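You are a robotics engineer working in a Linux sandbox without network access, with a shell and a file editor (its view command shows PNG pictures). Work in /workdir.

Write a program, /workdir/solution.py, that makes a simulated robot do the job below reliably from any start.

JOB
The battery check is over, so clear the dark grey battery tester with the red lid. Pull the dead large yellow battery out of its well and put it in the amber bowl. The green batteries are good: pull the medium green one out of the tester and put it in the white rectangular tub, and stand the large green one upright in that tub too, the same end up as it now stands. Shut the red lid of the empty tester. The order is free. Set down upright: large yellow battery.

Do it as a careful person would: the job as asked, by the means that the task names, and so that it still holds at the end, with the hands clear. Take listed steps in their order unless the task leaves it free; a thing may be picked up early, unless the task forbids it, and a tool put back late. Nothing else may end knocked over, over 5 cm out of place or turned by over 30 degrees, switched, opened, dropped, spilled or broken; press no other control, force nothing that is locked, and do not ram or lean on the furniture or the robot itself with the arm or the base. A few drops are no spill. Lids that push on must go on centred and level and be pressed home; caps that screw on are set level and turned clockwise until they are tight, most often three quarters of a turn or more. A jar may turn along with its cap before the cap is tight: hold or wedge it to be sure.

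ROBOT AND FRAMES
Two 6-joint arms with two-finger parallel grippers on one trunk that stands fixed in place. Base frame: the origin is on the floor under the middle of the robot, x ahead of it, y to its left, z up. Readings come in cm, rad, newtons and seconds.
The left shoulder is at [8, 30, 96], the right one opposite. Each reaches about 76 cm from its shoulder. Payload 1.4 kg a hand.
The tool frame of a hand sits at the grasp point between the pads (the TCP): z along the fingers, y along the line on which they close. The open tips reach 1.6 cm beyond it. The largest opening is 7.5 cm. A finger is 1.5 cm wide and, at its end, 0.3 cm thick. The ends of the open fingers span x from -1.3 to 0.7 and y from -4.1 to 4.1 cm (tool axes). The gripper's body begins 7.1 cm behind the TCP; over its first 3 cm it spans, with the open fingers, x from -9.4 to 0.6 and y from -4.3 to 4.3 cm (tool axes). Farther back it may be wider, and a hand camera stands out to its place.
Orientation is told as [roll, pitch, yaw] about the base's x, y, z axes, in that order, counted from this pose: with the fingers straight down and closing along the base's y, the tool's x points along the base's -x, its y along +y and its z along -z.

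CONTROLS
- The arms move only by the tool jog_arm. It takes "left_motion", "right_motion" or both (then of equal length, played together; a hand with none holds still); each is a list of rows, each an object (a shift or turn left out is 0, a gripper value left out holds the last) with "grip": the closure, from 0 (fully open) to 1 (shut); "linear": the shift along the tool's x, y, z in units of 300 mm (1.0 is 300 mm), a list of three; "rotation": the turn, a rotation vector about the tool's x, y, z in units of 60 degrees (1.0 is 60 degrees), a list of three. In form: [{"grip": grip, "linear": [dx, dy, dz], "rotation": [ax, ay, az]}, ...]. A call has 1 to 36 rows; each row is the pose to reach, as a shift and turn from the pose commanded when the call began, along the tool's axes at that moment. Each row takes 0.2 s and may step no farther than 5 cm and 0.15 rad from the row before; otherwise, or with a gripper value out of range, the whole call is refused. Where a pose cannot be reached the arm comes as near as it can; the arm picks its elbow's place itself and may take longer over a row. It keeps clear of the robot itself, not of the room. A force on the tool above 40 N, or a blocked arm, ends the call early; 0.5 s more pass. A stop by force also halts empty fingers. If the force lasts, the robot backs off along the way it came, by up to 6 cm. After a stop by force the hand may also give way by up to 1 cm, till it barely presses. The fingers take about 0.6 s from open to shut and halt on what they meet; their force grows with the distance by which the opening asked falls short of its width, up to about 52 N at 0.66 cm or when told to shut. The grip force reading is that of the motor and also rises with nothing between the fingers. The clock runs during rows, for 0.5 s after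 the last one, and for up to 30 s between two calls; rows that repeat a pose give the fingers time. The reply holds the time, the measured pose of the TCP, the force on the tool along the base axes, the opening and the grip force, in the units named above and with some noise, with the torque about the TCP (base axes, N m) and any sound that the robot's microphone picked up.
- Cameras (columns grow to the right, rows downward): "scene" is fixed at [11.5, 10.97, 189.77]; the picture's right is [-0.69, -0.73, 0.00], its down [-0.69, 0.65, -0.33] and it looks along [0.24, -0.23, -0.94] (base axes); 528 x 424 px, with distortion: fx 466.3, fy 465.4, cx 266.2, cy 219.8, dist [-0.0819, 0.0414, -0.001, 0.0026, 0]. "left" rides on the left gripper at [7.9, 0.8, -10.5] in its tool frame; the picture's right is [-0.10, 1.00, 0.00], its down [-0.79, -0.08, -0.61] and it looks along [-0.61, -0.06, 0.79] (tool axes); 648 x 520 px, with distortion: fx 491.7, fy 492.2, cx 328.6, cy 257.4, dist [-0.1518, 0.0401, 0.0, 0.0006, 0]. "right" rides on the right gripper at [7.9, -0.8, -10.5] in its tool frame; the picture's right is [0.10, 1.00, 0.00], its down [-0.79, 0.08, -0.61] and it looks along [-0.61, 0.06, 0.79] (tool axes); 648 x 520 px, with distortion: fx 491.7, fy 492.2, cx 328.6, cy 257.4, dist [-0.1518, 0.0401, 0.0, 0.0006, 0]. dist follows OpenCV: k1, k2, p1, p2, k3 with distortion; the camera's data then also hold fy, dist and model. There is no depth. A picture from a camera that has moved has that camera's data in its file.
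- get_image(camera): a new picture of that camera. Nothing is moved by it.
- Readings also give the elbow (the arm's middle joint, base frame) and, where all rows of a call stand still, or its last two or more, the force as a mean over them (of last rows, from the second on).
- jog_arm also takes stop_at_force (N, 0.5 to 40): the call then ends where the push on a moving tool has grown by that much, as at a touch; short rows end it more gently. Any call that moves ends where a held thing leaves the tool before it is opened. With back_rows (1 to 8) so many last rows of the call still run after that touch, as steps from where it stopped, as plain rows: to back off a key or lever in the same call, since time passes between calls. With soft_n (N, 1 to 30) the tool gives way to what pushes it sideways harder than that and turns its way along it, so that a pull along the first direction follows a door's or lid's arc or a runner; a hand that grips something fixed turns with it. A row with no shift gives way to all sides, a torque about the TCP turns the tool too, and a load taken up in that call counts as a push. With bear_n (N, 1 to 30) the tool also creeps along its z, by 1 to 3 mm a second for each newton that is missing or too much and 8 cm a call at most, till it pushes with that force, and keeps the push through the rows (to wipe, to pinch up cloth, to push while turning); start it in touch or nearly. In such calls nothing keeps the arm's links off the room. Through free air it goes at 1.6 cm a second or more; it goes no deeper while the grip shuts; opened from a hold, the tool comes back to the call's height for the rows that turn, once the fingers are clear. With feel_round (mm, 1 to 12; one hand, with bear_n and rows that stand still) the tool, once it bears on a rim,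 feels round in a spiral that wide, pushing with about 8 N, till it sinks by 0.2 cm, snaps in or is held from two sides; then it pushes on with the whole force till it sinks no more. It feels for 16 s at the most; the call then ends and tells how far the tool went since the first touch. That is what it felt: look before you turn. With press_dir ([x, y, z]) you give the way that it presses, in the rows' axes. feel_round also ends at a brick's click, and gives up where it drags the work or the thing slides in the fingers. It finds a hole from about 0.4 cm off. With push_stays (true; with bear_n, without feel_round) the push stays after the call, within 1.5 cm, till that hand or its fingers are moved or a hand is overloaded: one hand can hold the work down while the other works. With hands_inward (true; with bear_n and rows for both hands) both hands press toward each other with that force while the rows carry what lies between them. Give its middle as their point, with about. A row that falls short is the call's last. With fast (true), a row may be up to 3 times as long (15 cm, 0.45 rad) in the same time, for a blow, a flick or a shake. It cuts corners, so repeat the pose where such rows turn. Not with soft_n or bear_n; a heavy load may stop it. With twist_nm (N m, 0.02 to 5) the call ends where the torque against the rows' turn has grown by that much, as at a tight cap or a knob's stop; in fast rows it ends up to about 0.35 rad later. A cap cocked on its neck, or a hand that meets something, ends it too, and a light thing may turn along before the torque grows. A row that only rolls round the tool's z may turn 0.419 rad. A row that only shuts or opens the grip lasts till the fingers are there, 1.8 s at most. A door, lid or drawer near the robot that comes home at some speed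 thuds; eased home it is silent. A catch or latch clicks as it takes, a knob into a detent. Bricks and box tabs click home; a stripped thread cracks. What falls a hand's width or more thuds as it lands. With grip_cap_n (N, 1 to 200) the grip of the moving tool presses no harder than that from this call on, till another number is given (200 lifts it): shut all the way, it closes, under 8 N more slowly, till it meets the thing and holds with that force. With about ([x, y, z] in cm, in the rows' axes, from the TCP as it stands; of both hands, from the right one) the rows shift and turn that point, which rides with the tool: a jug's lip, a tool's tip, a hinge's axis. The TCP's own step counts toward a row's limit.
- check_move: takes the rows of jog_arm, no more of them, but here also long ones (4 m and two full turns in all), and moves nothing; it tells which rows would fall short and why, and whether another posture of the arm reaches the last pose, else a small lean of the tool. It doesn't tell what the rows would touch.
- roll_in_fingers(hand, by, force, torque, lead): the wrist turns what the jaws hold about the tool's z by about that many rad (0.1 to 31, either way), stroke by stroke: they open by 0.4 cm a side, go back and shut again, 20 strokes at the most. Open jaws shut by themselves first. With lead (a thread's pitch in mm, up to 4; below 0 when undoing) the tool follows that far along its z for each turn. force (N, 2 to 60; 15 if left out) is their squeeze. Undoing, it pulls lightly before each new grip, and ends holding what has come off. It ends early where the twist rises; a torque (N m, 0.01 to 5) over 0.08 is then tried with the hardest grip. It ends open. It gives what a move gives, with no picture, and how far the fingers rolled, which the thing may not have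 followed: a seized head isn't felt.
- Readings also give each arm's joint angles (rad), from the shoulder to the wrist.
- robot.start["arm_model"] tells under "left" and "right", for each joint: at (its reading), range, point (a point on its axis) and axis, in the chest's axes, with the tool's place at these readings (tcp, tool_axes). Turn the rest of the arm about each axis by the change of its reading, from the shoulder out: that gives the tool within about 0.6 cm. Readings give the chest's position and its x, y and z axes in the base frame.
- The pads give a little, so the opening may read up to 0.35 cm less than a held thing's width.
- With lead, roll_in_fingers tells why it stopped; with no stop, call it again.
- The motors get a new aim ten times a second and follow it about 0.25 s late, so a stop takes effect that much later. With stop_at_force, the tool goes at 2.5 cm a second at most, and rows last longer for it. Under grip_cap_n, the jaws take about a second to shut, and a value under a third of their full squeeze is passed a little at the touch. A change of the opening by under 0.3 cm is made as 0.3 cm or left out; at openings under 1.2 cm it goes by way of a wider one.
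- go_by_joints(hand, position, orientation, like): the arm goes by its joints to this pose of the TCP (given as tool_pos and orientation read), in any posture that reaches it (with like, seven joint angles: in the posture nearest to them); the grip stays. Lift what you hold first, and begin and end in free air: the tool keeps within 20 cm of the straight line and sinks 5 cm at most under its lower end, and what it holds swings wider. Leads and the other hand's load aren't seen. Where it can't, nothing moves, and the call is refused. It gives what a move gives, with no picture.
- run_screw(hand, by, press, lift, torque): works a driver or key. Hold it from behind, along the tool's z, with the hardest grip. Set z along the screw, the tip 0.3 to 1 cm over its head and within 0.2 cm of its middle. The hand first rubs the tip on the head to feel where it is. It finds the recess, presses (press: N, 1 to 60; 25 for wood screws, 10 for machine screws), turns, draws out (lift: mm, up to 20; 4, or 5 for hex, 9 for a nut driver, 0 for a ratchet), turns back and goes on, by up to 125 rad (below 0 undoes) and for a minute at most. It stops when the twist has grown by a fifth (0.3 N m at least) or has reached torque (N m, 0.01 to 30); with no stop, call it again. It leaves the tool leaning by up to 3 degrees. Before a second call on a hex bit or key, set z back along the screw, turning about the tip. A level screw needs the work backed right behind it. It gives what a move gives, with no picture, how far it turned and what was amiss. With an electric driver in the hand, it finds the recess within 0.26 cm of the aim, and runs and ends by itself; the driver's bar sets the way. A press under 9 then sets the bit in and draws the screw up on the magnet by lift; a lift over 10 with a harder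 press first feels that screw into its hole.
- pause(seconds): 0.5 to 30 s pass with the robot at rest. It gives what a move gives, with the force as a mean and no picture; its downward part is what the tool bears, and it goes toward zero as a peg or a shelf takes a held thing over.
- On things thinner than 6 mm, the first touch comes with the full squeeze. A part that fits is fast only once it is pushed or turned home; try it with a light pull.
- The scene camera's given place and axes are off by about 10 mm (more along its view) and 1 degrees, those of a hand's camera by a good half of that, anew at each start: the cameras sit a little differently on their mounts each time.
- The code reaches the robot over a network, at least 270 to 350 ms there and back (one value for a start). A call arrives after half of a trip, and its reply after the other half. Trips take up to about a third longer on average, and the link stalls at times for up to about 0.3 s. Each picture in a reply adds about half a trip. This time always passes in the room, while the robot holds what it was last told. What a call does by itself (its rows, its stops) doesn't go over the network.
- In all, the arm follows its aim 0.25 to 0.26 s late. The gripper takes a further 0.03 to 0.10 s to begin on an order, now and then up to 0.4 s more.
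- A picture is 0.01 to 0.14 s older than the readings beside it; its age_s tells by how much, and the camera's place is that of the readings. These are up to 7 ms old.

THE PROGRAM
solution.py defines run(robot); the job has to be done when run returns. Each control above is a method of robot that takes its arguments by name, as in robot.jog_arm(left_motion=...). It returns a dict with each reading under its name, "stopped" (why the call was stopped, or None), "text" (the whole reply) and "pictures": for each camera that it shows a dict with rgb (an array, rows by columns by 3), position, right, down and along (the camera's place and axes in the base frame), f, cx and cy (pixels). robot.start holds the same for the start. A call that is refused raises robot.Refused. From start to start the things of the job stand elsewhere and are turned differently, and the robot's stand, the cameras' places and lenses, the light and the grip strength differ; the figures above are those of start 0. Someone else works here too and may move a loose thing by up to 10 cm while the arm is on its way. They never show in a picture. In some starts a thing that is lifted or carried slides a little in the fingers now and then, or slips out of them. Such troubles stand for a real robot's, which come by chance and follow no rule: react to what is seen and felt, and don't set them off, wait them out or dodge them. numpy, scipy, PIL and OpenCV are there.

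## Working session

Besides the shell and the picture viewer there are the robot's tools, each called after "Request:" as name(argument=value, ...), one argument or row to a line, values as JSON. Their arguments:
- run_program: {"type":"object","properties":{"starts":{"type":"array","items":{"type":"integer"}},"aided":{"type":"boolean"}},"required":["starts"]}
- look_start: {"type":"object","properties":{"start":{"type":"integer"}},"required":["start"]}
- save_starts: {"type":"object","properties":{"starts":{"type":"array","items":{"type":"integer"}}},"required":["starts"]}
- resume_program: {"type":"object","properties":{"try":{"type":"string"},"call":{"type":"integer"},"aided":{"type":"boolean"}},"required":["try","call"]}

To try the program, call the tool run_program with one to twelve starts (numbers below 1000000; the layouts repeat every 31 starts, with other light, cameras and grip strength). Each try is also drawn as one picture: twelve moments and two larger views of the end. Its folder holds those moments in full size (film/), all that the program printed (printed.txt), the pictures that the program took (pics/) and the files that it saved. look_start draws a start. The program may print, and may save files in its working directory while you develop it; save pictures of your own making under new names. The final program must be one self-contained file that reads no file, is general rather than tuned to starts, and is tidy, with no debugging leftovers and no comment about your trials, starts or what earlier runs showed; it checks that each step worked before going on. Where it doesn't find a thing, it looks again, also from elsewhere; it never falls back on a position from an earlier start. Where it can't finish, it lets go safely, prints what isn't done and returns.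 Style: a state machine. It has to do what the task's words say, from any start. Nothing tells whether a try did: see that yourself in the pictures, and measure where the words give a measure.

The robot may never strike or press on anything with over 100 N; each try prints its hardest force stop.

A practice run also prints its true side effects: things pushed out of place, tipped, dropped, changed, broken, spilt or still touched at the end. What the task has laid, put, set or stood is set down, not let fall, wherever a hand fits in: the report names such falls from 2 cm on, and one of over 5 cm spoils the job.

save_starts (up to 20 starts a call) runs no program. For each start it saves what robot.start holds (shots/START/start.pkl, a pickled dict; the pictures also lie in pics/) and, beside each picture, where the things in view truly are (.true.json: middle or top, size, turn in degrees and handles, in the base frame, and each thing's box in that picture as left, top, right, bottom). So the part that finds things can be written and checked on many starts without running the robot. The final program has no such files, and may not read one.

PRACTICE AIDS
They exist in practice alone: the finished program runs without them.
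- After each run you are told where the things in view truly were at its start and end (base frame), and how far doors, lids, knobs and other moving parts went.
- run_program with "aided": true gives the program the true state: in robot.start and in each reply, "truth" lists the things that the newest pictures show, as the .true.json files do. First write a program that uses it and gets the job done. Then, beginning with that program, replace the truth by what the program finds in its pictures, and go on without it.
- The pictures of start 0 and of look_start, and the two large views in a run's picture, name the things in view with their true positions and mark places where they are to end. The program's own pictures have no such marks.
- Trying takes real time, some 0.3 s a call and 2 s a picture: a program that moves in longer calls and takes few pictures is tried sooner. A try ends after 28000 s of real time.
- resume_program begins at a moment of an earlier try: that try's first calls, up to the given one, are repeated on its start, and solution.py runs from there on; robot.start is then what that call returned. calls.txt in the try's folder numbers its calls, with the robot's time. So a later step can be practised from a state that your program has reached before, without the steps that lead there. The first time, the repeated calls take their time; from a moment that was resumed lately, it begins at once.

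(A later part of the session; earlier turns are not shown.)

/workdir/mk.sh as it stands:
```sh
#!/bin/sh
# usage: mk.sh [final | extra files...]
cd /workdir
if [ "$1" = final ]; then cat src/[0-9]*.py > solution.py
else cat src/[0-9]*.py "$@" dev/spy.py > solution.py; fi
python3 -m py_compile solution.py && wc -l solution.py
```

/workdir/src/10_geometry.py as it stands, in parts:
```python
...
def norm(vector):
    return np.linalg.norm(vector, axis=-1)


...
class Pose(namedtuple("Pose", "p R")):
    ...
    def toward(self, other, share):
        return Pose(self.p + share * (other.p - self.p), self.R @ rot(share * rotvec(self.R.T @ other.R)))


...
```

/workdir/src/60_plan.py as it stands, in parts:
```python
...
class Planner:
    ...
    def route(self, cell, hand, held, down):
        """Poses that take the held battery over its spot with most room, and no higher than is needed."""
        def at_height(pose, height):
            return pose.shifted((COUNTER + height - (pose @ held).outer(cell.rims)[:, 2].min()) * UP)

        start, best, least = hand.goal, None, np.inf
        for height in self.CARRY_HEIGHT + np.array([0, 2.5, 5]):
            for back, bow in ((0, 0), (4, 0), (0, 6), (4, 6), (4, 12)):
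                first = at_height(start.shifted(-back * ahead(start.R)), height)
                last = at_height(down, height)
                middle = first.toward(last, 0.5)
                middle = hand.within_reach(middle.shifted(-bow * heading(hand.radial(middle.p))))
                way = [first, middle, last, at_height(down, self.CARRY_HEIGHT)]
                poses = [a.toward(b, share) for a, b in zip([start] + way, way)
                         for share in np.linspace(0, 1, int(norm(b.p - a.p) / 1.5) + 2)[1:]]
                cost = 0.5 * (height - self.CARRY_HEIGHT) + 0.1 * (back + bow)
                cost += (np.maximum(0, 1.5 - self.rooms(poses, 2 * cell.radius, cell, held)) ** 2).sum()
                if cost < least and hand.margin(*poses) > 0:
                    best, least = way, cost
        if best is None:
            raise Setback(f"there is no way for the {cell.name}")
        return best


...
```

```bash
                hand.calibrate(view, seen, self.tester.pose)
                view.place()
                for cell in self.cells:
                    if cell.pose is None:
                        scene.spot(view, cell)
        return self.choose

    def choose(self):
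        """Loose batteries come first, since they may stand in the way of those in the tester."""
        todo = [cell for cell in self.cells if not self.scene.is_done(cell) and self.tries[cell] < self.CELL_TRIES]
        self.cell = next((cell for cell in todo if cell.pose is None), None)
        if self.cell:
            return self.search
        if not todo:
            empty = not any(cell.in_well for cell in self.cells)
            return self.pull_lid if empty and not self.lid_shut and self.tries["lid"] < self.LID_TRIES else self.inspect
        loose = [cell for cell in todo if not cell.in_well][:1]
        plans = [(cell, self.planner.plan(cell, self.hand)) for cell in loose or todo]
        self.cell, grasp = min(plans, key=lambda pair: pair[1].cost if pair[1] else np.inf)
        self.tries[self.cell] += 1 if grasp else 4
        if not grasp:
            raise Setback(f"no hand can take the {self.cell.name}")
        self.take(grasp.hand)
        self.axes = grasp.axes
        return self.aim

    def search(self):
        """Look where the scene camera shows the battery's colour, in its well, where it was last, and all round."""
        cell, scene = self.cell, self.scene
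        self.tries[cell] += 1
        targets = scene.patches(cell)[:3] + [cell.last_place] * (cell.last_place is not None)
        targets += [self.tester.pose.p + [x, y, 0] for x, y in ((-16, -8), (-16, 8), (-10, -22), (-10, 22), (3, -12), (3, 12))]
        for target in targets:
            target = np.r_[target[:2], COUNTER + 2]
            hands = sorted(self.hands, key=lambda hand: norm(hand.arm.base - target))
            for hand in hands if norm(hands[1].arm.base - target) < 66 else hands[:1]:
                self.take(hand)
                view = self.look_at(target, 13)
                if cell.well is not None and self.tester.depth(target) > -2 and scene.see_well(view, cell):
                    return self.choose
                scene.take_stock(view)
                if cell.pose is not None:
                    return self.examine if cell.upright and not stands(cell.pose) else self.choose
        self.tries[cell] += 4
        raise Setback(f"the {cell.name} was not found")

    def examine(self):
        """Look at a fallen battery from the side until it is clear which end was up."""
        cell, evidence = self.cell, 0
        axis = bearing(cell.pose.R[:, 2])
        views = [(hand, turn) for hand in self.hands if norm(hand.arm.base - cell.pose.p) < 66
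                 for turn in np.array([-45, -20, 0, 20, 45]) * DEG]
        views.sort(key=lambda pair: abs(np.cos(pair[0].radial(cell.pose.p) + pair[1] - axis)) + 0.4 * (pair[0] is not self.hand))
        for count, (hand, turn) in enumerate(views[:5]):
            self.take(hand)
            view = self.look_at(cell.pose.p, 9, turn)
            if not self.scene.see_cell(view, cell):
                raise Setback(f"the {cell.name} is not where it was")
            evidence += end_evidence(view, cell)
            if evidence < 0:
                cell.pose, evidence = end_for_end(cell, cell.pose), -evidence
            if count > 0 and evidence > 0.4:
                break
        return self.choose

    # ---- states: moving a battery

    def aim(self):
        """Look at the battery from close by; plan anew if it is not where it was thought to be."""
        cell, planned = self.cell, self.cell.pose
        self.travel(self.planner.approach(cell, self.axes)[0])
        if not self.scene.see_cell(self.hand.look(), cell):
            raise Setback(f"the {cell.name} is not where it was")
        moved = norm(cell.pose.p - planned.p) > 2 or cell.pose.R[:, 2] @ planned.R[:, 2] < np.cos(10 * DEG)
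        return self.choose if moved else self.reach

    def reach(self):
        """Line the fingers up just before the battery, then put them round it."""
        cell, hand = self.cell, self.hand
        self.opening = self.planner.opening(cell, self.axes)
        _, before, grip = self.planner.approach(cell, self.axes)
        hand.move(before.shifted(UP - ahead(self.axes)), opening=self.opening)
        for _ in range(4):
            hand.move(before, pace=0.6)
            hand.settle()
            planned = cell.pose.p
            if not self.scene.see_cell(hand.look(), cell) or norm(cell.pose.p - planned) > 2:
                raise Setback(f"the {cell.name} has moved")
            _, before, grip = self.planner.approach(cell, self.axes)
            off = without(hand.pose.p - before.p, unit(grip.p - before.p))
            if abs(off @ self.axes[:, 1]) < 0.2 and norm(off) < 0.45:
                break
        hand.move(grip, pace=0.5)
        hand.settle(0.25)
        return self.close

    def close(self):
        cell, hand = self.cell, self.hand
        fallen = cell.upright and not stands(cell.pose)
        held = squared(hand.pose.inverse() @ cell.pose)
        hand.grip(0, 15 if fallen else 200)
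        if not self.holds():
            raise Setback(f"the fingers did not close on the {cell.name}")
        if fallen and not self.planner.will_pivot(cell, self.axes):
            self.tries[cell] += 1
            cell.pose = hand.pose @ held
            hand.grip(2 * cell.radius + 1.6)
            hand.move(self.planner.approach(cell, self.axes)[1], pace=0.6)
            return self.reach if self.tries[cell] < self.CELL_TRIES else self.choose
        self.held, cell.set_down = held, False
        return self.hang if fallen else self.lift

    def lift(self):
        cell, hand = self.cell, self.hand
        hand.move(hand.goal.shifted(3 * UP), pace=0.5)
        hand.settle(0.4)
        self.see_held()
        cell.in_well = False
        return self.carry

    def hang(self):
        """Lift a fallen battery by its top in a pinch so light that it swings upright."""
        cell, hand, low = self.cell, self.hand, self.hand.goal
        for _ in range(5):
            hand.grip(2 * cell.radius + 0.7)
            hand.grip(0, 1)
            hand.grip(0, 1)
            if self.holds() and hand.squeeze < 3.2:
                break
        hand.move(low.shifted(5 * UP), pace=0.5)
        self.see_held(*np.linspace(0, 1, 5) * self.swing_to_hang())
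        if abs(self.swing_to_hang()) > 35 * DEG:
            hand.move(low, pace=0.5)
            self.held = None
            raise Setback(f"the {cell.name} did not swing upright")
        pivot = hand.goal.outer(0.85 * UP)
        cell.pose = level(pivot - self.planner.PIVOT * UP)
        grasp = cheapest(self.planner.standing_grasps(cell, hand))
        if grasp.cost < 10:
            hand.move(Pose(pivot - 0.85 * grasp.axes[:, 2], grasp.axes), pace=1.0)
        hand.grip(0)
        self.see_held(*self.swing_to_hang() + np.array([-25, 0, 25]) * DEG)
        return self.carry

    def carry(self):
        """Take the battery over its home, or over a spot where the other hand can take it on."""
        cell, hand, planner, home = self.cell, self.hand, self.planner, self.scene.home(self.cell)
        self.scene.follow(home)
        self.place = planner.best_place(cell, hand, self.held, hand.goal.R, planner.relay_spots(cell))
        if self.place.spot is None:
            raise Setback(f"there is no spot for the {cell.name}")
        down = planner.stance(cell, self.held, self.place.spot, self.place.axes)
        hand.move(*planner.route(cell, hand, self.held, down))
        hand.settle(0.4)
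        self.see_held()
        if self.place.final and self.scene.follow(home):
            raise Setback(f"the {home.NAME} has been moved")
        if planner.place_cost(cell, hand, self.held, self.place.spot, self.place.axes) > self.place.cost + 3:
            raise Setback(f"the {cell.name} has shifted in the fingers")
        return self.lower

    def lower(self):
        hand, down = self.hand, self.planner.stance(self.cell, self.held, self.place.spot, self.place.axes)
        hand.move(down.shifted(1.5 * UP), pace=1.0)
        hand.settle(0.25)
        if not hand.touch_down(5.6):
            raise Setback(f"the {self.cell.name} met no floor")
        if hand.pose.p[2] > down.p[2] + 2:
            raise Setback(f"the {self.cell.name} met something above the floor")
        return self.release

    def release(self):
        cell, hand = self.cell, self.hand
        pose = hand.pose @ self.held
        hand.move(hand.goal.shifted(0.5 * (hand.pose.p[2] - hand.goal.p[2]) * UP))
        self.opening = 2 * cell.radius + 1.8
        hand.grip(self.opening)
        cell.pose, cell.set_down, self.held = level(pose.p) if stands(pose) else pose, True, None
        return self.verify

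    def verify(self):
        cell = self.cell
        view = self.look_at(cell.pose.p, 11)
        if not self.scene.see_cell(view, cell):
            raise Setback(f"the {cell.name} did not stay as it was set down")
        return self.choose

    # ---- states: the lid

    def on_tab(self, angle, tilt, hook, above):
        """The pose in which the shut fingers lie on the end of the lid's tab and reach past it by hook."""
        tester = self.tester
        square = bearing(tester.pose.R[:, 0])
        axes = tool_axes(square + 0.6 * wrap(self.hand.radial(tester.pose.p) - square), tilt)
        return Pose(tester.pose.outer(tester.on_lid(angle, 6.17)) - axes @ [0.65, 0, 1.6 - hook] + above * UP, axes)

    def pull_lid(self):
        """Hook the fingers over the tab and draw the lid down along its arc."""
        tester = self.tester
        self.tries["lid"] += 1
        self.take(self.nearest_hand(tester.pose.p))
        hand = self.hand
        tilt = next((tilt for tilt in np.arange(45, 90, 3) * DEG if hand.margin(self.on_tab(tester.lid, tilt, 2.2, 2)) > 1), None)
        if tilt is None:
            raise Setback("the lid is out of reach")
        start = self.on_tab(Tester.LID_OPEN, tilt, 2.2, 2)
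        self.travel(start.shifted(-10 * ahead(start.R)))
        self.scene.see_lid(hand.look())
        low_tilt, bear = min(tilt, 55 * DEG), 1.5 + self.tries["lid"]
        arc = [(share * Tester.LID_OPEN, low_tilt + share * (tilt - low_tilt), 1 + 1.2 * share, -0.8 - (bear - 0.8) * share)
               for share in np.linspace(min(1, tester.lid / Tester.LID_OPEN), 0, 11)]
        hand.heard_click = False
        hand.move(self.on_tab(*arc[0][:3], 2), opening=0)
        hand.settle(0.3)
        hand.move(*[self.on_tab(*step) for step in arc], pace=0.6)
        return self.press_lid

    def press_lid(self):
        """Press harder and harder until the catch clicks."""
        hand = self.hand
        if hand.pose.p[2] > self.tester.pose.p[2] + Tester.HINGE[2] + 0.5:
            for force in (10, 16, 22, 28, 34):
                if not hand.heard_click:
                    hand.press(force)
        return self.check_lid

    def check_lid(self):
        hand = self.hand
        hand.move(hand.within_reach(hand.goal.shifted(4 * UP)))
        self.scene.see_lid(self.look_at(self.tester.pose.outer(Tester.MIDDLE), 14))
        self.lid_shut = self.tester.lid < (8 if hand.heard_click else 1.5) * DEG
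        if not self.lid_shut:
            raise Setback("the lid did not shut")
        return self.choose

    # ---- states: ending

    def inspect(self):
        """Look once more at all that was set down."""
        scene, placed = self.scene, [cell for cell in self.cells if self.scene.is_done(cell)]
        for hand in self.hands:
            self.park(hand)
        scene.survey(scene.look(), [scene.tub, scene.bowl])
        for cell in placed:
            self.take(self.nearest_hand(cell.pose.p))
            if not scene.see_cell(self.look_at(cell.pose.p, 11), cell) or not scene.is_done(cell):
                self.tries[cell] += 1
                raise Setback(f"the {cell.name} is no longer in its place")
        return self.finish

    def finish(self):
        for hand in self.hands:
            self.park(hand)

    def let_go(self):
        """Open the fingers. A battery that they still hold is first lowered onto what is under it."""
        cell, hand = self.cell, self.hand
        if self.held is not None:
            held, self.held = self.held, None
            if self.holds():
                hand.touch_down(12)
                cell.set_down = True
            cell.lose((hand.pose @ held).p)
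        if cell and self.opening and hand.width < self.opening:
            hand.grip(self.opening)

    def recover(self):
        """Go on with a battery that is still held; otherwise get clear and take stock."""
        cell, hand = self.cell, self.hand
        if self.held is not None and self.holds() and self.tries[cell] < self.CELL_TRIES:
            self.tries[cell] += 1
            hand.grip(0)
            return self.lift if cell.in_well else self.carry
        self.let_go()
        return self.survey

    def give_up(self):
        self.let_go()
        return self.finish


def run(robot):
    Job(robot).run()
E
python3 - <<'E'
def sub(path, old, new):
    s=open(path).read(); assert s.count(old)==1,(path,old,s.count(old)); open(path,'w').write(s.replace(old,new))
p='/workdir/src/20_arm.py'
sub(p,'''    def swing(self, pose, opening=None):
        """Go to a pose by the joints, in free air."""
        joints, start = self.solve(pose)[0], self.goal
        rows = int(2 + max(norm(pose.p - start.p) / 2.5, np.abs(joints - self.joints).max() / 0.06,
                           norm(rotvec(start.R.T @ pose.R)) / 0.08))
''','''    def swing(self, pose, opening=None, pace=2.5):
        """Go to a pose by the joints, in free air."""
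        joints, start = self.solve(pose)[0], self.goal
        rows = int(2 + max(norm(pose.p - start.p) / pace, np.abs(joints - self.joints).max() / 0.06,
                           norm(rotvec(start.R.T @ pose.R)) / 0.08))
''')
p='/workdir/dev/spy.py'
s=open(p).read()
a=s.index('        note(f"== {name}"'); b=s.index('        try: return f(self)')
s=s[:a]+'''        x=''
        if name=='aim':
            A=self.axes; x=f"{self.hand.side} tilt {np.arccos(-A[2,2])/DEG:.0f} yaw {bearing(A[:,2])/DEG:.0f} slope {np.arcsin(A[2,1])/DEG:.0f} skew {askew(self.cell.pose,A)/DEG:.0f} at {self.cell.pose.p} up {self.cell.pose.R[:,2]}"
        if name=='lower': x=f"place {self.place.spot} yaw {bearing(self.place.axes[:,2])/DEG:.0f} c{self.place.cost:.1f} {self.place.final} held {self.held.p} {self.held.R[:,2]}"
        note(f"== {name}",self.cell.name if self.cell else '',x)
'''+s[b:]
s=s.replace(".split('# ---- states')[1]",".split('# ---- states',1)[1]").replace("if not _n.endswith('pose'): _wrap(_n)","if _n!='let_go': _wrap(_n)")
s=s.replace("import io\n_SNAP","""def _noted(cls,name,fmt):
    f=getattr(cls,name) if cls else globals()[name]
    def g(*a,**k):
        r=f(*a,**k); note('    ',name,fmt(r,*a)); return r
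    setattr(cls,name,g) if cls else globals().__setitem__(name,g)
_noted(None,'lid_angle',lambda r,*a:round(r/DEG)); _noted(None,'end_evidence',lambda r,*a:round(r,2))
_noted(Planner,'route',lambda r,*a:[x.p for x in r]); _noted(Scene,'patches',lambda r,*a:[x[:2] for x in r])
_noted(Planner,'plan',lambda r,s,c,h:(c.name,r and (r.hand.side,round(r.cost,1))))
import io
_SNAP""")
open(p,'w').write(s)
E
./mk.sh
cat > dev/t4.py <<'E'
from lib import *
for st in range(20):
    rb=Fake(st); T=json.load(open(f'/workdir/shots/{st}/pics/000_scene.true.json'))['things']
    hands=[Hand(rb,s) for s in('left','right')]; S=Scene(rb,hands); cells=S.cells
    for t in T:
        if t['name']=='battery tester lid': S.relocate(S.tester,level(np.r_[t['pivot'][:2],COUNTER]))
        if t['name']=='battery tub': S.tub.pose=level(np.r_[t['centre'][:2],COUNTER],t['yaw']*DEG)
        if t['name']=='amber bowl': S.bowl.pose=level(np.r_[t['centre'][:2],COUNTER])
    S.is_counter=lambda p: p[0]>S.tester.pose.p[0]-19.5
    cells[0].pose=level([t for t in T if t['name']=='large battery' and t['foot_top_z'][0]<92][0]['centre'])
    P=Planner(hands,S); out=f'{st:2d} {S.tester.pose.p[:2]}'; t=time.time(); H=hands[1]
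    for n in range(6):
        todo=[c for c in cells if not S.is_done(c)]
        if not todo: break
        if not todo[0].in_well: todo=todo[:1]
        plans=[(c,P.plan(c,H)) for c in todo]; plans=[p for p in plans if p[1]]
        if not plans: out+=' NONE'; break
        c,g=min(plans,key=lambda a:a[1].cost); H=g.hand
        G=P.approach(c,g.axes)[2]; held=squared(G.inverse()@c.pose); H.joints=H.solve(G.shifted(3*UP))[0]; c.in_well=False
        p=P.best_place(c,H,held,g.axes,P.relay_spots(c)); down=P.stance(c,held,p.spot,p.axes); w=P.route(c,H,held,down)
        poses=[a.toward(b,s) for a,b in zip(w,w[1:]) for s in np.linspace(0,1,10)]
        out+=f" | {c.name[0]+c.colour[0]} {H.side[0]} t{np.arccos(-g.axes[2,2])/DEG:.0f} {g.cost:.1f} {'>' if p.final else 'RELAY'} {p.cost:.1f} h{w[1].p[2]-w[3].p[2]:.0f} b{norm((w[0].p-G.p)[:2]):.0f},{norm(w[1].p-(w[0].p+w[2].p)/2):.0f} r{P.rooms(poses,2*c.radius,c,held).min():.1f}"
        c.pose=level(p.spot+c.length/2*UP); c.set_down=True
    print(out,f'{time.time()-t:.1f}s')
E
cd dev; python3 t4.py
```

```text
1879 solution.py
 0 [ 55. -10.] | lg r t40 0.5 > 0.4 h0 b0,0 r1.5 | mg r t45 0.2 > 0.2 h0 b0,0 r0.9 | ly r t52 0.4 > 0.0 h3 b4,0 r3.1 0.5s
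 1 [70. 15.] | lg r t48 0.2 > 0.5 h0 b0,0 r1.5 | ly l t52 0.5 > 0.0 h3 b4,0 r3.3 | mg l t58 0.4 > 3.8 h0 b4,12 r1.5 1.1s
 2 [70. 15.] | lg r t58 0.2 > 0.7 h0 b0,0 r1.5 | ly l t52 0.5 > 0.0 h3 b4,0 r3.3 | mg l t55 0.3 > 1.6 h0 b0,0 r0.9 1.0s
 3 [70. 15.] | lg r t55 0.2 > 0.6 h0 b0,0 r1.5 | ly l t52 0.6 > 0.0 h3 b4,0 r3.3 | mg l t52 0.5 RELAY 3.8 h0 b0,0 r1.0 | mg r t45 0.4 > 0.2 h0 b0,6 r1.5 1.5s
 4 [70. 15.] | lg r t58 0.2 > 0.5 h0 b0,0 r1.5 | ly l t52 0.6 > 0.0 h3 b4,0 r3.3 | mg l t52 0.5 RELAY 4.1 h0 b0,0 r1.0 | mg r t45 0.4 > 0.2 h0 b0,0 r1.5 1.6s
 5 [70.  5.] | lg r t45 0.0 > 0.5 h0 b0,0 r1.5 | ly l t60 0.8 > 0.0 h3 b4,0 r3.3 | mg l t58 1.3 > 1.5 h0 b4,0 r1.5 0.9s
 6 [70. 15.] | lg r t50 0.1 > 0.5 h0 b0,0 r1.5 | ly l t52 0.6 > 0.0 h3 b4,0 r3.3 | mg l t55 0.3 > 0.6 h0 b0,0 r0.9 0.6s
 7 [60. -5.] | lg r t40 0.1 > 0.4 h0 b0,0 r1.5 | mg r t45 0.3 > 0.2 h0 b0,0 r0.9 | ly r t55 0.5 > 0.0 h3 b4,0 r3.5 0.5s
 8 [70. 15.] | lg r t52 0.1 > 0.6 h0 b0,0 r1.5 | ly l t55 0.6 > 0.0 h3 b4,0 r3.2 | mg l t55 0.3 > 3.6 h0 b4,12 r1.4 1.0s
 9 [60.  5.] | lg r t45 0.0 > 0.6 h0 b0,0 r1.5 | mg r t52 0.5 > 0.2 h0 b0,0 r0.9 | ly l t45 0.7 > 0.0 h3 b4,0 r3.5 0.6s
10 [70. 15.] | lg l t50 0.5 > 0.9 h0 b0,0 r1.5 | ly l t52 0.1 > 0.0 h3 b4,0 r3.3 | mg l t58 0.4 > 2.1 h0 b0,0 r0.4 0.9s
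11 [55.  0.] | lg r t40 0.1 > 0.4 h0 b0,0 r1.5 | mg r t45 0.3 > 0.2 h0 b0,0 r0.9 | ly r t60 0.7 > 0.0 h3 b4,0 r3.5 0.5s
12 [70. 15.] | lg r t58 0.7 > 0.6 h0 b0,0 r1.5 | ly l t52 0.6 > 0.0 h3 b4,0 r3.3 | mg l t58 0.4 > 1.1 h0 b0,0 r0.9 0.8s
13 [ 70. -15.] | lg r t45 0.0 > 0.6 h0 b0,0 r1.5 | mg r t52 0.3 > 0.3 h0 b4,6 r1.5 | ly r t58 0.4 RELAY 3.0 h0 b4,0 r2.0 | ly l t45 0.4 > 0.0 h0 b0,0 r1.0 1.0s
14 [70. -5.] | lg r t45 0.0 > 0.6 h0 b0,0 r1.5 | mg r t55 1.4 > 0.2 h0 b0,0 r0.8 | ly l t63 2.1 > 0.1 h3 b4,0 r3.1 0.9s
15 [70. 15.] | lg r t45 0.0 > 0.6 h0 b0,0 r1.5 | ly l t52 0.5 > 0.0 h3 b4,0 r3.3 | mg l t55 0.3 > 0.5 h0 b0,0 r0.9 0.7s
16 [55. 10.] | lg r t45 0.0 > 0.6 h0 b0,0 r1.5 | ly l t45 0.5 > 0.0 h3 b4,0 r3.3 | mg l t45 0.3 > 0.2 h0 b0,0 r1.0 0.6s
17 [55.  0.] | lg r t45 0.3 > 0.6 h0 b0,0 r1.5 | mg r t45 0.3 > 0.2 h0 b0,0 r0.9 | ly l t45 0.7 > 0.0 h3 b4,0 r3.5 0.6s
18 [60.  5.] | lg r t40 0.1 > 0.6 h0 b0,0 r1.5 | mg r t52 0.5 > 0.2 h0 b0,0 r0.9 | ly l t45 0.7 > 0.0 h3 b4,0 r3.2 0.6s
19 [70. 15.] | lg r t48 0.0 > 0.6 h0 b0,0 r1.5 | ly l t52 0.6 > 0.0 h3 b4,0 r3.3 | mg l t52 0.5 RELAY 3.3 h0 b0,0 r1.0 | mg r t45 0.5 > 0.2 h0 b0,6 r1.5 1.7s
```

```bash
cd /workdir; python3 - <<'E'
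def sub(path, old, new):
    s=open(path).read(); assert s.count(old)==1,(path,old,s.count(old)); open(path,'w').write(s.replace(old,new))
sub('src/60_plan.py','''                poses = [a.toward(b, share) for a, b in zip([start] + way, way)
                         for share in np.linspace(0, 1, int(norm(b.p - a.p) / 1.5) + 2)[1:]]
''','''                poses = [a.toward(b, share) for a, b in zip(way, way[1:])
                         for share in np.linspace(0, 1, int(norm(b.p - a.p) / 1.5) + 1, endpoint=False)]
''')
E
cd dev; python3 t4.py | cut -c1-200 | head -8; cd ..; ./mk.sh; cat > dev/sum.sh <<'E'
#!/bin/sh
# short trace of runs: sum.sh 018
for d in /workdir/runs/$1_start*; do echo "--- $(basename $d) $(grep -c '^\[' $d/log.txt) calls $(grep -o ' t=[0-9]*' $d/log.txt | tail -1)"; awk '/^\[/{n=$1} /^!!/{print n, substr($0,12,130)} /^== (examine|hang|search)/{print n,$0}' $d/log.txt; tail -n 2 $d/printed.txt | grep -v '^[a-z_]*: ' | cut -c1-200; done
E
chmod +x dev/sum.sh
```

```text
 0 [ 55. -10.] | lg r t40 0.5 > 0.4 h0 b0,0 r1.5 | mg r t45 0.2 > 0.2 h0 b0,0 r0.9 | ly r t52 0.4 > 0.0 h0 b4,0 r1.0 0.6s
 1 [70. 15.] | lg r t48 0.2 > 0.5 h0 b0,0 r1.5 | ly l t52 0.5 > 0.0 h0 b4,0 r1.0 | mg l t58 0.4 > 3.8 h0 b4,12 r1.5 1.2s
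 2 [70. 15.] | lg r t58 0.2 > 0.7 h0 b0,0 r1.5 | ly l t52 0.5 > 0.0 h0 b4,0 r1.0 | mg l t55 0.3 > 1.6 h0 b0,0 r0.9 1.0s
 3 [70. 15.] | lg r t55 0.2 > 0.6 h0 b0,0 r1.5 | ly l t52 0.6 > 0.0 h3 b4,0 r3.3 | mg l t52 0.5 RELAY 3.8 h0 b0,0 r1.0 | mg r t45 0.4 > 0.2 h0 b0,6 r1.5 1.5s
 4 [70. 15.] | lg r t58 0.2 > 0.5 h0 b0,0 r1.5 | ly l t52 0.6 > 0.0 h0 b4,0 r1.0 | mg l t52 0.5 RELAY 4.1 h0 b0,0 r1.0 | mg r t45 0.4 > 0.2 h0 b0,0 r1.5 1.5s
 5 [70.  5.] | lg r t45 0.0 > 0.5 h0 b0,0 r1.5 | ly l t60 0.8 > 0.0 h0 b4,0 r1.0 | mg l t58 1.3 > 1.5 h0 b4,0 r1.5 0.9s
 6 [70. 15.] | lg r t50 0.1 > 0.5 h0 b0,0 r1.5 | ly l t52 0.6 > 0.0 h3 b4,0 r3.3 | mg l t55 0.3 > 0.6 h0 b0,0 r0.9 0.7s
 7 [60. -5.] | lg r t40 0.1 > 0.4 h0 b0,0 r1.5 | mg r t45 0.3 > 0.2 h0 b0,0 r0.9 | ly r t55 0.5 > 0.0 h0 b4,0 r1.0 0.5s
1879 solution.py
```

Request:
run_program(
  starts=[0,1,2,3,4,5,6,7],
  aided=true,
)

```text
start 0: the program ran to its end; ended at 235 s after 137 calls; force stops 0; side effects: none; picture: runs/018_start0/film.png
truly, at the start (base frame, cm): large battery middle [52.0, -6.6, 95.6], turned -90.0 degrees; amber bowl middle [51.6, 9.9, 93.6], turned -72.0 degrees; medium battery middle [52.0, -10.8, 96.2], turned -90.0 degrees; battery tub middle [44.2, -32.2, 93.4], turned -9.0 degrees; large battery middle [39.8, -19.0, 94.4], turned 147.0 degrees; battery tester lid middle [55.4, -10.0, 101.3], turned to 100.0 degrees (shut 0.0, open 100.0); led candle middle [59.1, 27.4, 99.4], turned 10.0 degrees; bunch of bananas middle [62.6, 46.3, 108.7], turned -90.0 degrees; led candle middle [60.6, -37.7, 99.3], turned 60.0 degrees; banana stand middle [65.1, 45.7, 106.5], turned -90.0 degrees; headlamp switch middle [46.7, -79.0, 98.2], slid to -0.0 (shut 0.0, open 0.2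); headlamp head middle [46.0, -78.9, 95.0], turned to 0.0 degrees (shut 0.0, open 60.0); bunch of bananas middle [62.8, -62.6, 107.7], turned -90.0 degrees; headlamp middle [50.4, -79.4, 95.8], turned -96.0 degrees
truly, at the end (base frame, cm): large battery middle [52.3, 10.4, 95.0], turned -56.0 degrees; amber bowl middle [51.6, 9.9, 93.6], turned -72.0 degrees; medium battery middle [43.6, -30.9, 94.3], turned -109.0 degrees; battery tub middle [44.2, -32.2, 93.4], turned -9.0 degrees; large battery middle [49.1, -32.9, 94.8], turned 156.0 degrees; battery tester lid middle [52.5, -10.2, 99.2], turned to -0.0 degrees (shut 0.0, open 100.0); led candle middle [60.6, -37.7, 99.3], turned 60.0 degrees; led candle middle [59.1, 27.4, 99.4], turned 10.0 degrees; banana stand middle [65.1, 45.7, 106.5], turned -90.0 degrees; bunch of bananas middle [62.8, -62.6, 107.7], turned -90.0 degrees; headlamp switch middle [46.7, -79.0, 98.2], slid to -0.0 (shut 0.0, open 0.2); headlamp head middle [46.0, -78.9, 95.0], turned to 0.0 degrees (shut 0.0, open 60.0); battery tester middle [50.9, -10.3, 95.0], turned -89.0 degrees
truly, parts that move: battery tester lid turns from 0 (shut) to 100 (open) degrees: 100 at the start, -0 to 100 on the way, -0 at the end; headlamp switch slides from 0 (shut) to 2 (open) mm: -0 at the start, -0 to -0 on the way, -0 at the end; headlamp head turns from 0 (shut) to 60 (open) degrees: 0 at the start, 0 to 0 on the way, 0 at the end; two-way radio talk key slides from 0 (shut) to 2 (open) mm: -0 at the start, -0 to -0 on the way, -0 at the end; two-way radio clear key slides from 0 (shut) to 1 (open) mm: -0 at the start, -0 to -0 on the way, -0 at the end; two-way radio zero key slides from 0 (shut) to 1 (open) mm: -0 at the start, -0 to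 -0 on the way, -0 at the end; two-way radio enter key slides from 0 (shut) to 1 (open) mm: -0 at the start, -0 to -0 on the way, -0 at the end; two-way radio weather key slides from 0 (shut) to 2 (open) mm: -0 at the start, -0 to -0 on the way, -0 at the end
The job is done.

start 1: the program ran to its end; ended at 564 s after 266 calls; force stops 0; side effects: none; picture: runs/018_start1/film.png
truly, at the start (base frame, cm): large battery middle [67.0, 18.4, 95.6], turned -90.0 degrees; amber bowl middle [66.9, 36.1, 93.6], turned -91.0 degrees; medium battery middle [67.0, 14.2, 96.2], turned -90.0 degrees; battery tub middle [58.6, -10.3, 93.4], turned 84.0 degrees; large battery middle [49.9, 5.0, 94.4], turned -103.0 degrees; battery tester lid middle [70.4, 15.0, 101.3], turned to 100.0 degrees (shut 0.0, open 100.0); battery tester middle [66.2, 15.0, 95.0], turned -90.0 degrees; led candle middle [75.6, -12.7, 99.3], turned 60.0 degrees; led candle middle [74.1, 52.4, 99.4], turned 10.0 degrees; bunch of bananas middle [77.8, -37.6, 107.7], turned -90.0 degrees; banana stand middle [80.2, -35.8, 106.5], turned -90.0 degrees
truly, at the end (base frame, cm): large battery middle [66.1, 36.7, 95.0], turned -71.0 degrees; amber bowl middle [66.9, 36.1, 93.6], turned -91.0 degrees; medium battery middle [58.1, -10.6, 94.3], turned -112.0 degrees; battery tub middle [58.6, -10.3, 93.4], turned 84.0 degrees; large battery middle [59.3, -4.3, 94.8], turned -106.0 degrees; battery tester lid middle [70.0, 15.2, 101.3], turned to 100.0 degrees (shut 0.0, open 100.0); headlamp switch middle [61.7, -54.0, 98.2], slid to -0.0 (shut 0.0, open 0.2); headlamp head middle [61.0, -53.9, 95.0], turned to 0.0 degrees (shut 0.0, open 60.0); tail cap middle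 [60.5, -70.7, 107.2], turned -160.0 degrees; short flashlight switch middle [59.9, -68.9, 95.8], slid to -0.0 (shut 0.0, open 0.2); headlamp middle [65.4, -54.4, 95.8], turned -96.0 degrees
truly, parts that move: battery tester lid turns from 0 (shut) to 100 (open) degrees: 100 at the start, 100 to 100 on the way, 100 at the end; two-way radio talk key slides from 0 (shut) to 2 (open) mm: -0 at the start, -0 to -0 on the way, -0 at the end; headlamp switch slides from 0 (shut) to 2 (open) mm: -0 at the start, -0 to -0 on the way, -0 at the end; headlamp head turns from 0 (shut) to 60 (open) degrees: 0 at the start, 0 to 0 on the way, 0 at the end; short flashlight switch slides from 0 (shut) to 2 (open) mm: -0 at the start, -0 to -0 on the way, -0 at the end; tap lever turns from 0 (shut) to 35 (open) degrees: 0 at the start, 0 to 0 on the way, 0 at the end; soap pump head slides from 0 (shut) to 14 (open) mm: -0 at the start, -0 to -0 on the way, -0 at the end; two-way radio power knob turns from 0 (shut) to 240 (open) degrees: 0 at the start, 0 to 0 on the way, 0 at the end
verify: the large green battery did not stay as it was set down
pull_lid: the tester is not where it was
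pull_lid: the tester is not where it was
pull_lid: the tester is not where it was
pull_lid: the tester is not where it was
inspect: the large green battery is no longer in its place
inspect: the large green battery is no longer in its place
inspect: the large green battery is no longer in its place
inspect: the large green battery is no longer in its place
inspect: the large green battery is no longer in its place
inspect: the large green battery is no longer in its place
inspect: the large green battery is no longer in its place
Not done: the large green battery is not set down in the tub; the lid is not shut

start 2: the program ran to its end; ended at 325 s after 187 calls; force stops 0; side effects: none; picture: runs/018_start2/film.png
truly, at the start (base frame, cm): large battery middle [67.0, 18.4, 95.6], turned -90.0 degrees; amber bowl middle [57.0, 40.9, 93.6], turned -159.0 degrees; medium battery middle [67.0, 14.2, 96.2], turned -90.0 degrees; battery tub middle [58.0, -15.6, 93.4], turned -20.0 degrees; large battery middle [54.0, 14.0, 94.4], turned 87.0 degrees; battery tester lid middle [70.4, 15.0, 101.3], turned to 100.0 degrees (shut 0.0, open 100.0); battery tester middle [66.2, 15.0, 95.0], turned -90.0 degrees; headlamp middle [65.4, -54.4, 95.8], turned -96.0 degrees; led candle middle [75.6, -12.7, 99.3], turned 60.0 degrees; headlamp band middle [69.0, -60.7, 93.1], its own corners [[63.3, -58.0, 91.5], [64.1, -50.4, 91.5], [64.1, -50.4, 94.7], [63.3, -58.0, 94.7]], 18% lying open; led candle middle [74.1, 52.4, 99.4], turned 10.0 degrees; bunch of bananas middle [77.8, -37.6, 107.7], turned -90.0 degrees; led candle middle [74.4, -53.5, 100.6], turned 110.0 degrees; banana stand middle [80.2, -35.8, 106.5], turned -90.0 degrees
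truly, at the end (base frame, cm): large battery middle [57.7, 39.7, 95.0], turned -65.0 degrees; amber bowl middle [57.0, 40.9, 93.6], turned -159.0 degrees; medium battery middle [52.8, -12.8, 94.3], turned -118.0 degrees; battery tub middle [58.0, -15.6, 93.4], turned -20.0 degrees; large battery middle [62.4, -15.3, 94.8], turned 79.0 degrees; battery tester lid middle [70.0, 15.3, 101.3], turned to 100.0 degrees (shut 0.0, open 100.0); headlamp switch middle [61.7, -54.0, 98.2], slid to -0.0 (shut 0.0, open 0.2); headlamp head middle [61.0, -53.9, 95.0], turned to 0.0 degrees (shut 0.0, open 60.0); tail cap middle [60.5, -70.7, 107.2], turned -160.0 degrees; short flashlight switch middle [59.9, -68.9, 95.8], slid to -0.0 (shut 0.0, open 0.2); headlamp middle [65.4, -54.4, 95.8], turned -96.0 degrees
truly, parts that move: battery tester lid turns from 0 (shut) to 100 (open) degrees: 100 at the start, 100 to 100 on the way, 100 at the end; two-way radio talk key slides from 0 (shut) to 2 (open) mm: -0 at the start, -0 to -0 on the way, -0 at the end; two-way radio power knob turns from 0 (shut) to 240 (open) degrees: 0 at the start, 0 to 0 on the way, 0 at the end; tap lever turns from 0 (shut) to 35 (open) degrees: 0 at the start, 0 to 0 on the way, 0 at the end; headlamp switch slides from 0 (shut) to 2 (open) mm: -0 at the start, -0 to -0 on the way, -0 at the end; headlamp head turns from 0 (shut) to 60 (open) degrees: 0 at the start, 0 to 0 on the way, 0 at the end; short flashlight switch slides from 0 (shut) to 2 (open) mm: -0 at the start, -0 to -0 on the way, -0 at the end; two-way radio seven key slides from 0 (shut) to 1 (open) mm: -0 at the start, -0 to -0 on the way, -0 at the end
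verify: the medium green battery did not stay as it was set down
pull_lid: the tester is not where it was
pull_lid: the tester is not where it was
pull_lid: the tester is not where it was
pull_lid: the tester is not where it was
Not done: the lid is not shut

start 3: the program ran to its end; ended at 387 s after 228 calls; force stops 0; side effects: none; picture: runs/018_start3/film.png
truly, at the start (base frame, cm): large battery middle [67.0, 18.4, 95.6], turned -90.0 degrees; amber bowl middle [60.0, 37.0, 93.6], turned 85.0 degrees; medium battery middle [67.0, 14.2, 96.2], turned -90.0 degrees; battery tub middle [60.8, -12.8, 93.4], turned -81.0 degrees; large battery middle [54.0, 11.7, 94.4], turned -51.0 degrees; battery tester lid middle [70.4, 15.0, 101.3], turned to 100.0 degrees (shut 0.0, open 100.0); battery tester middle [66.2, 15.0, 95.0], turned -90.0 degrees; led candle middle [75.6, -12.7, 99.3], turned 60.0 degrees; led candle middle [74.1, 52.4, 99.4], turned 10.0 degrees; bunch of bananas middle [77.8, -37.6, 107.7], turned -90.0 degrees; banana stand middle [80.2, -35.8, 106.5], turned -90.0 degrees
truly, at the end (base frame, cm): large battery middle [60.7, 36.3, 95.0], turned -71.0 degrees; amber bowl middle [60.0, 37.0, 93.6], turned 85.0 degrees; medium battery middle [61.7, -15.9, 94.3], turned -120.0 degrees; battery tub middle [60.8, -12.8, 93.4], turned -81.0 degrees; large battery middle [60.6, -8.0, 94.8], turned -72.0 degrees; battery tester lid middle [70.4, 15.3, 101.3], turned to 100.0 degrees (shut 0.0, open 100.0); headlamp switch middle [61.7, -54.0, 98.2], slid to -0.0 (shut 0.0, open 0.2); headlamp head middle [61.0, -53.9, 95.0], turned to 0.0 degrees (shut 0.0, open 60.0); tail cap middle [60.5, -70.7, 107.2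], turned -160.0 degrees; headlamp middle [65.4, -54.4, 95.8], turned -96.0 degrees; short flashlight switch middle [59.9, -68.9, 95.8], slid to -0.0 (shut 0.0, open 0.2)
truly, parts that move: battery tester lid turns from 0 (shut) to 100 (open) degrees: 100 at the start, 100 to 100 on the way, 100 at the end; two-way radio talk key slides from 0 (shut) to 2 (open) mm: -0 at the start, -0 to -0 on the way, -0 at the end; two-way radio power knob turns from 0 (shut) to 240 (open) degrees: 0 at the start, 0 to 0 on the way, 0 at the end; tap lever turns from 0 (shut) to 35 (open) degrees: 0 at the start, 0 to 0 on the way, 0 at the end; headlamp head turns from 0 (shut) to 60 (open) degrees: 0 at the start, 0 to 0 on the way, 0 at the end; headlamp switch slides from 0 (shut) to 2 (open) mm: -0 at the start, -0 to -0 on the way, -0 at the end; two-way radio weather key slides from 0 (shut) to 2 (open) mm: -0 at the start, -0 to -0 on the way, -0 at the end; two-way radio one key slides from 0 (shut) to 1 (open) mm: -0 at the start, -0 to -0 on the way, -0 at the end
pull_lid: the tester is not where it was
pull_lid: the tester is not where it was
pull_lid: the tester is not where it was
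pull_lid: the tester is not where it was
Not done: the lid is not shut

start 4: the program ran to its end; ended at 495 s after 252 calls; force stops 0; side effects: none; picture: runs/018_start4/film.png
truly, at the start (base frame, cm): large battery middle [67.0, 18.4, 95.6], turned -90.0 degrees; amber bowl middle [65.9, 33.1, 93.6], turned -92.0 degrees; medium battery middle [67.0, 14.2, 96.2], turned -90.0 degrees; battery tub middle [60.2, -13.8, 93.4], turned 73.0 degrees; large battery middle [55.6, 10.9, 94.4], turned 31.0 degrees; battery tester lid middle [70.4, 15.0, 101.3], turned to 100.0 degrees (shut 0.0, open 100.0); battery tester middle [66.2, 15.0, 95.0], turned -90.0 degrees; led candle middle [75.6, -12.7, 99.3], turned 60.0 degrees; led candle middle [74.1, 52.4, 99.4], turned 10.0 degrees; bunch of bananas middle [77.8, -37.6, 107.7], turned -90.0 degrees; banana stand middle [80.2, -35.8, 106.5], turned -90.0 degrees
truly, at the end (base frame, cm): large battery middle [66.5, 33.2, 95.0], turned -76.0 degrees; amber bowl middle [65.9, 33.1, 93.6], turned -92.0 degrees; medium battery middle [60.4, -15.3, 94.3], turned -117.0 degrees; battery tub middle [60.2, -13.8, 93.4], turned 73.0 degrees; large battery middle [62.2, -9.6, 94.8], turned 10.0 degrees; battery tester lid middle [70.0, 15.5, 101.3], turned to 100.0 degrees (shut 0.0, open 100.0); headlamp switch middle [61.7, -54.0, 98.2], slid to -0.0 (shut 0.0, open 0.2); headlamp head middle [61.0, -53.9, 95.0], turned to 0.0 degrees (shut 0.0, open 60.0); headlamp middle [65.4, -54.4, 95.8], turned -96.0 degrees
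truly, parts that move: battery tester lid turns from 0 (shut) to 100 (open) degrees: 100 at the start, 100 to 100 on the way, 100 at the end; two-way radio talk key slides from 0 (shut) to 2 (open) mm: -0 at the start, -0 to -0 on the way, -0 at the end; two-way radio weather key slides from 0 (shut) to 2 (open) mm: -0 at the start, -0 to -0 on the way, -0 at the end; two-way radio one key slides from 0 (shut) to 1 (open) mm: -0 at the start, -0 to -0 on the way, -0 at the end; two-way radio four key slides from 0 (shut) to 1 (open) mm: -0 at the start, -0 to -0 on the way, -0 at the end; two-way radio seven key slides from 0 (shut) to 1 (open) mm: -0 at the start, -0 to -0 on the way, -0 at the end; two-way radio two key slides from 0 (shut) to 1 (open) mm: -0 at the start, -0 to -0 on the way, -0 at the end; two-way radio five key slides from 0 (shut) to 1 (open) mm: -0 at the start, -0 to -0 on the way, -0 at the end
aim: the medium green battery is not where it was
pull_lid: the tester is not where it was
pull_lid: the tester is not where it was
pull_lid: the tester is not where it was
pull_lid: the tester is not where it was
Not done: the lid is not shut

start 5: the program ran to its end; ended at 300 s after 149 calls; force stops 0; side effects: none; picture: runs/018_start5/film.png
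truly, at the start (base frame, cm): large battery middle [67.0, 8.4, 95.6], turned -90.0 degrees; amber bowl middle [54.7, 30.0, 93.6], turned 12.0 degrees; medium battery middle [67.0, 4.2, 96.2], turned -90.0 degrees; battery tub middle [57.2, -17.0, 93.4], turned 136.0 degrees; large battery middle [50.0, 3.9, 94.4], turned -118.0 degrees; battery tester lid middle [70.4, 5.0, 101.3], turned to 100.0 degrees (shut 0.0, open 100.0); led candle middle [75.6, -22.7, 99.3], turned 60.0 degrees; battery tester middle [66.2, 5.0, 95.0], turned -90.0 degrees; headlamp middle [65.4, -64.4, 95.8], turned -96.0 degrees
truly, at the end (base frame, cm): large battery middle [56.1, 29.4, 95.0], turned -80.0 degrees; amber bowl middle [54.7, 30.0, 93.6], turned 12.0 degrees; medium battery middle [54.2, -14.5, 94.3], turned -108.0 degrees; battery tub middle [57.2, -17.0, 93.4], turned 136.0 degrees; large battery middle [60.3, -18.7, 94.8], turned -144.0 degrees; battery tester lid middle [70.1, 5.2, 101.3], turned to 100.0 degrees (shut 0.0, open 100.0); headlamp switch middle [61.7, -64.0, 98.2], slid to -0.0 (shut 0.0, open 0.2); headlamp head middle [61.0, -63.9, 95.0], turned to 0.0 degrees (shut 0.0, open 60.0)
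truly, parts that move: battery tester lid turns from 0 (shut) to 100 (open) degrees: 100 at the start, 100 to 100 on the way, 100 at the end; headlamp switch slides from 0 (shut) to 2 (open) mm: -0 at the start, -0 to -0 on the way, -0 at the end; headlamp head turns from 0 (shut) to 60 (open) degrees: 0 at the start, 0 to 0 on the way, 0 at the end; two-way radio talk key slides from 0 (shut) to 2 (open) mm: -0 at the start, -0 to -0 on the way, -0 at the end; two-way radio power knob turns from 0 (shut) to 240 (open) degrees: 0 at the start, 0 to 0 on the way, 0 at the end; two-way radio weather key slides from 0 (shut) to 2 (open) mm: -0 at the start, -0 to -0 on the way, -0 at the end; two-way radio one key slides from 0 (shut) to 1 (open) mm: -0 at the start, -0 to -0 on the way, -0 at the end; two-way radio four key slides from 0 (shut) to 1 (open) mm: -0 at the start, -0 to -0 on the way, -0 at the end
aim: the large green battery is not where it was
pull_lid: the tester is not where it was
pull_lid: the tester is not where it was
pull_lid: the tester is not where it was
pull_lid: the tester is not where it was
Not done: the lid is not shut

start 6: the program ran to its end; ended at 291 s after 161 calls; force stops 0; side effects: none; picture: runs/018_start6/film.png
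truly, at the start (base frame, cm): large battery middle [67.0, 18.4, 95.6], turned -90.0 degrees; amber bowl middle [55.7, 35.9, 93.6], turned 161.0 degrees; medium battery middle [67.0, 14.2, 96.2], turned -90.0 degrees; battery tub middle [55.5, -17.0, 93.4], turned -39.0 degrees; large battery middle [48.6, 14.5, 94.4], turned 44.0 degrees; battery tester lid middle [70.4, 15.0, 101.3], turned to 100.0 degrees (shut 0.0, open 100.0); headlamp head middle [61.0, -53.9, 95.0], turned to 0.0 degrees (shut 0.0, open 60.0); headlamp middle [65.4, -54.4, 95.8], turned -96.0 degrees; battery tester middle [66.2, 15.0, 95.0], turned -90.0 degrees; led candle middle [75.6, -12.7, 99.3], turned 60.0 degrees; headlamp band middle [69.0, -60.7, 93.1], its own corners [[63.3, -58.0, 91.5], [64.1, -50.4, 91.5], [64.1, -50.4, 94.7], [63.3, -58.0, 94.7]], 18% lying open; bunch of bananas middle [77.8, -37.6, 107.7], turned -90.0 degrees; banana stand middle [80.2, -35.8, 106.5], turned -90.0 degrees; led candle middle [74.4, -53.5, 100.6], turned 110.0 degrees
truly, at the end (base frame, cm): large battery middle [56.7, 35.4, 95.0], turned -72.0 degrees; amber bowl middle [55.7, 35.9, 93.6], turned 161.0 degrees; medium battery middle [52.5, -13.0, 94.3], turned -118.0 degrees; battery tub middle [55.5, -17.0, 93.4], turned -39.0 degrees; large battery middle [59.3, -18.0, 94.8], turned 9.0 degrees; battery tester lid middle [70.2, 15.2, 101.3], turned to 100.0 degrees (shut 0.0, open 100.0); headlamp switch middle [61.7, -54.0, 98.2], slid to -0.0 (shut 0.0, open 0.2); headlamp head middle [61.0, -53.9, 95.0], turned to 0.0 degrees (shut 0.0, open 60.0); headlamp middle [65.4, -54.4, 95.8], turned -96.0 degrees; tail cap middle [60.5, -70.7, 107.2], turned -160.0 degrees
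truly, parts that move: battery tester lid turns from 0 (shut) to 100 (open) degrees: 100 at the start, 100 to 100 on the way, 100 at the end; headlamp head turns from 0 (shut) to 60 (open) degrees: 0 at the start, 0 to 0 on the way, 0 at the end; two-way radio weather key slides from 0 (shut) to 2 (open) mm: -0 at the start, -0 to -0 on the way, -0 at the end; two-way radio one key slides from 0 (shut) to 1 (open) mm: -0 at the start, -0 to -0 on the way, -0 at the end; two-way radio four key slides from 0 (shut) to 1 (open) mm: -0 at the start, -0 to -0 on the way, -0 at the end; two-way radio seven key slides from 0 (shut) to 1 (open) mm: -0 at the start, -0 to -0 on the way, -0 at the end; two-way radio eight key slides from 0 (shut) to 1 (open) mm: -0 at the start, -0 to -0 on the way, -0 at the end; tap lever turns from 0 (shut) to 35 (open) degrees: 0 at the start, 0 to 0 on the way, 0 at the end
pull_lid: the tester is not where it was
pull_lid: the tester is not where it was
pull_lid: the tester is not where it was
pull_lid: the tester is not where it was
Not done: the lid is not shut

start 7: the program ran to its end; ended at 290 s after 158 calls; force stops 0; side effects: none; picture: runs/018_start7/film.png
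truly, at the start (base frame, cm): large battery middle [57.0, -1.6, 95.6], turned -90.0 degrees; amber bowl middle [46.0, 17.2, 93.6], turned 164.0 degrees; medium battery middle [57.0, -5.8, 96.2], turned -90.0 degrees; battery tub middle [48.2, -32.5, 93.4], turned 180.0 degrees; large battery middle [37.7, -15.0, 94.4], turned -17.0 degrees; battery tester lid middle [60.4, -5.0, 101.3], turned to 100.0 degrees (shut 0.0, open 100.0); led candle middle [64.1, 32.4, 99.4], turned 10.0 degrees; headlamp head middle [51.0, -73.9, 95.0], turned to 0.0 degrees (shut 0.0, open 60.0); headlamp switch middle [51.7, -74.0, 98.2], slid to -0.0 (shut 0.0, open 0.2); led candle middle [65.6, -32.7, 99.3], turned 60.0 degrees; headlamp middle [55.4, -74.4, 95.8], turned -96.0 degrees; battery tester middle [56.2, -5.0, 95.0], turned -90.0 degrees
truly, at the end (base frame, cm): large battery middle [46.6, 17.0, 95.0], turned -29.0 degrees; amber bowl middle [46.0, 17.2, 93.6], turned 164.0 degrees; medium battery middle [56.8, -5.9, 96.2], turned -88.0 degrees; battery tub middle [48.2, -32.5, 93.4], turned 179.0 degrees; large battery middle [52.9, -31.2, 94.8], turned -48.0 degrees; battery tester lid middle [60.2, -5.0, 101.3], turned to 100.0 degrees (shut 0.0, open 100.0); led candle middle [64.1, 32.4, 99.4], turned 10.0 degrees; headlamp switch middle [51.7, -74.0, 98.2], slid to -0.0 (shut 0.0, open 0.2); led candle middle [65.6, -32.7, 99.3], turned 60.0 degrees; headlamp head middle [51.0, -73.9, 95.0], turned to 0.0 degrees (shut 0.0, open 60.0); bunch of bananas middle [67.8, -57.6, 107.7], turned -90.0 degrees; headlamp middle [55.4, -74.4, 95.8], turned -96.0 degrees
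truly, parts that move: battery tester lid turns from 0 (shut) to 100 (open) degrees: 100 at the start, 100 to 100 on the way, 100 at the end; headlamp head turns from 0 (shut) to 60 (open) degrees: 0 at the start, 0 to 0 on the way, 0 at the end; headlamp switch slides from 0 (shut) to 2 (open) mm: -0 at the start, -0 to -0 on the way, -0 at the end; two-way radio talk key slides from 0 (shut) to 2 (open) mm: -0 at the start, -0 to -0 on the way, -0 at the end; two-way radio power knob turns from 0 (shut) to 240 (open) degrees: 0 at the start, 0 to 0 on the way, 0 at the end; two-way radio weather key slides from 0 (shut) to 2 (open) mm: -0 at the start, -0 to -0 on the way, -0 at the end; two-way radio one key slides from 0 (shut) to 1 (open) mm: -0 at the start, -0 to -0 on the way, -0 at the end; two-way radio four key slides from 0 (shut) to 1 (open) mm: -0 at the start, -0 to -0 on the way, -0 at the end
reach: the medium green battery has moved
aim: the medium green battery is not where it was
aim: the medium green battery is not where it was
aim: the medium green battery is not where it was
aim: the medium green battery is not where it was
aim: the medium green battery is not where it was
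aim: the medium green battery is not where it was
Not done: the medium green battery is not set down in the tub; the lid is not shut
```

```bash
cd /workdir; dev/sum.sh 018 | grep -v "pull_lid\|^Not" | cut -c1-100 | awk '!/inspect|search large green/ || ++k<5' | head -60
```

```text
--- 018_start0 137 calls  t=234
The job is done.
--- 018_start1 266 calls  t=564
[48] verify the large green battery did not stay as it was set down
[50] == search large green battery 
[185] inspect the large green battery is no longer in its place
[187] == search large green battery 
[197] inspect the large green battery is no longer in its place
--- 018_start2 187 calls  t=325
[151] verify the medium green battery did not stay as it was set down
[153] == search medium green battery 
--- 018_start3 228 calls  t=387
--- 018_start4 252 calls  t=495
[143] aim the medium green battery is not where it was
[151] == search medium green battery 
--- 018_start5 149 calls  t=300
[22] aim the large green battery is not where it was
--- 018_start6 161 calls  t=290
--- 018_start7 158 calls  t=289
[58] reach the medium green battery has moved
[63] == search medium green battery 
[69] aim the medium green battery is not where it was
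[72] == search medium green battery 
[78] aim the medium green battery is not where it was
[81] == search medium green battery 
[87] aim the medium green battery is not where it was
[90] == search medium green battery 
[96] aim the medium green battery is not where it was
[99] == search medium green battery 
[105] aim the medium green battery is not where it was
[108] == search medium green battery 
[114] aim the medium green battery is not where it was
[117] == search medium green battery 
```

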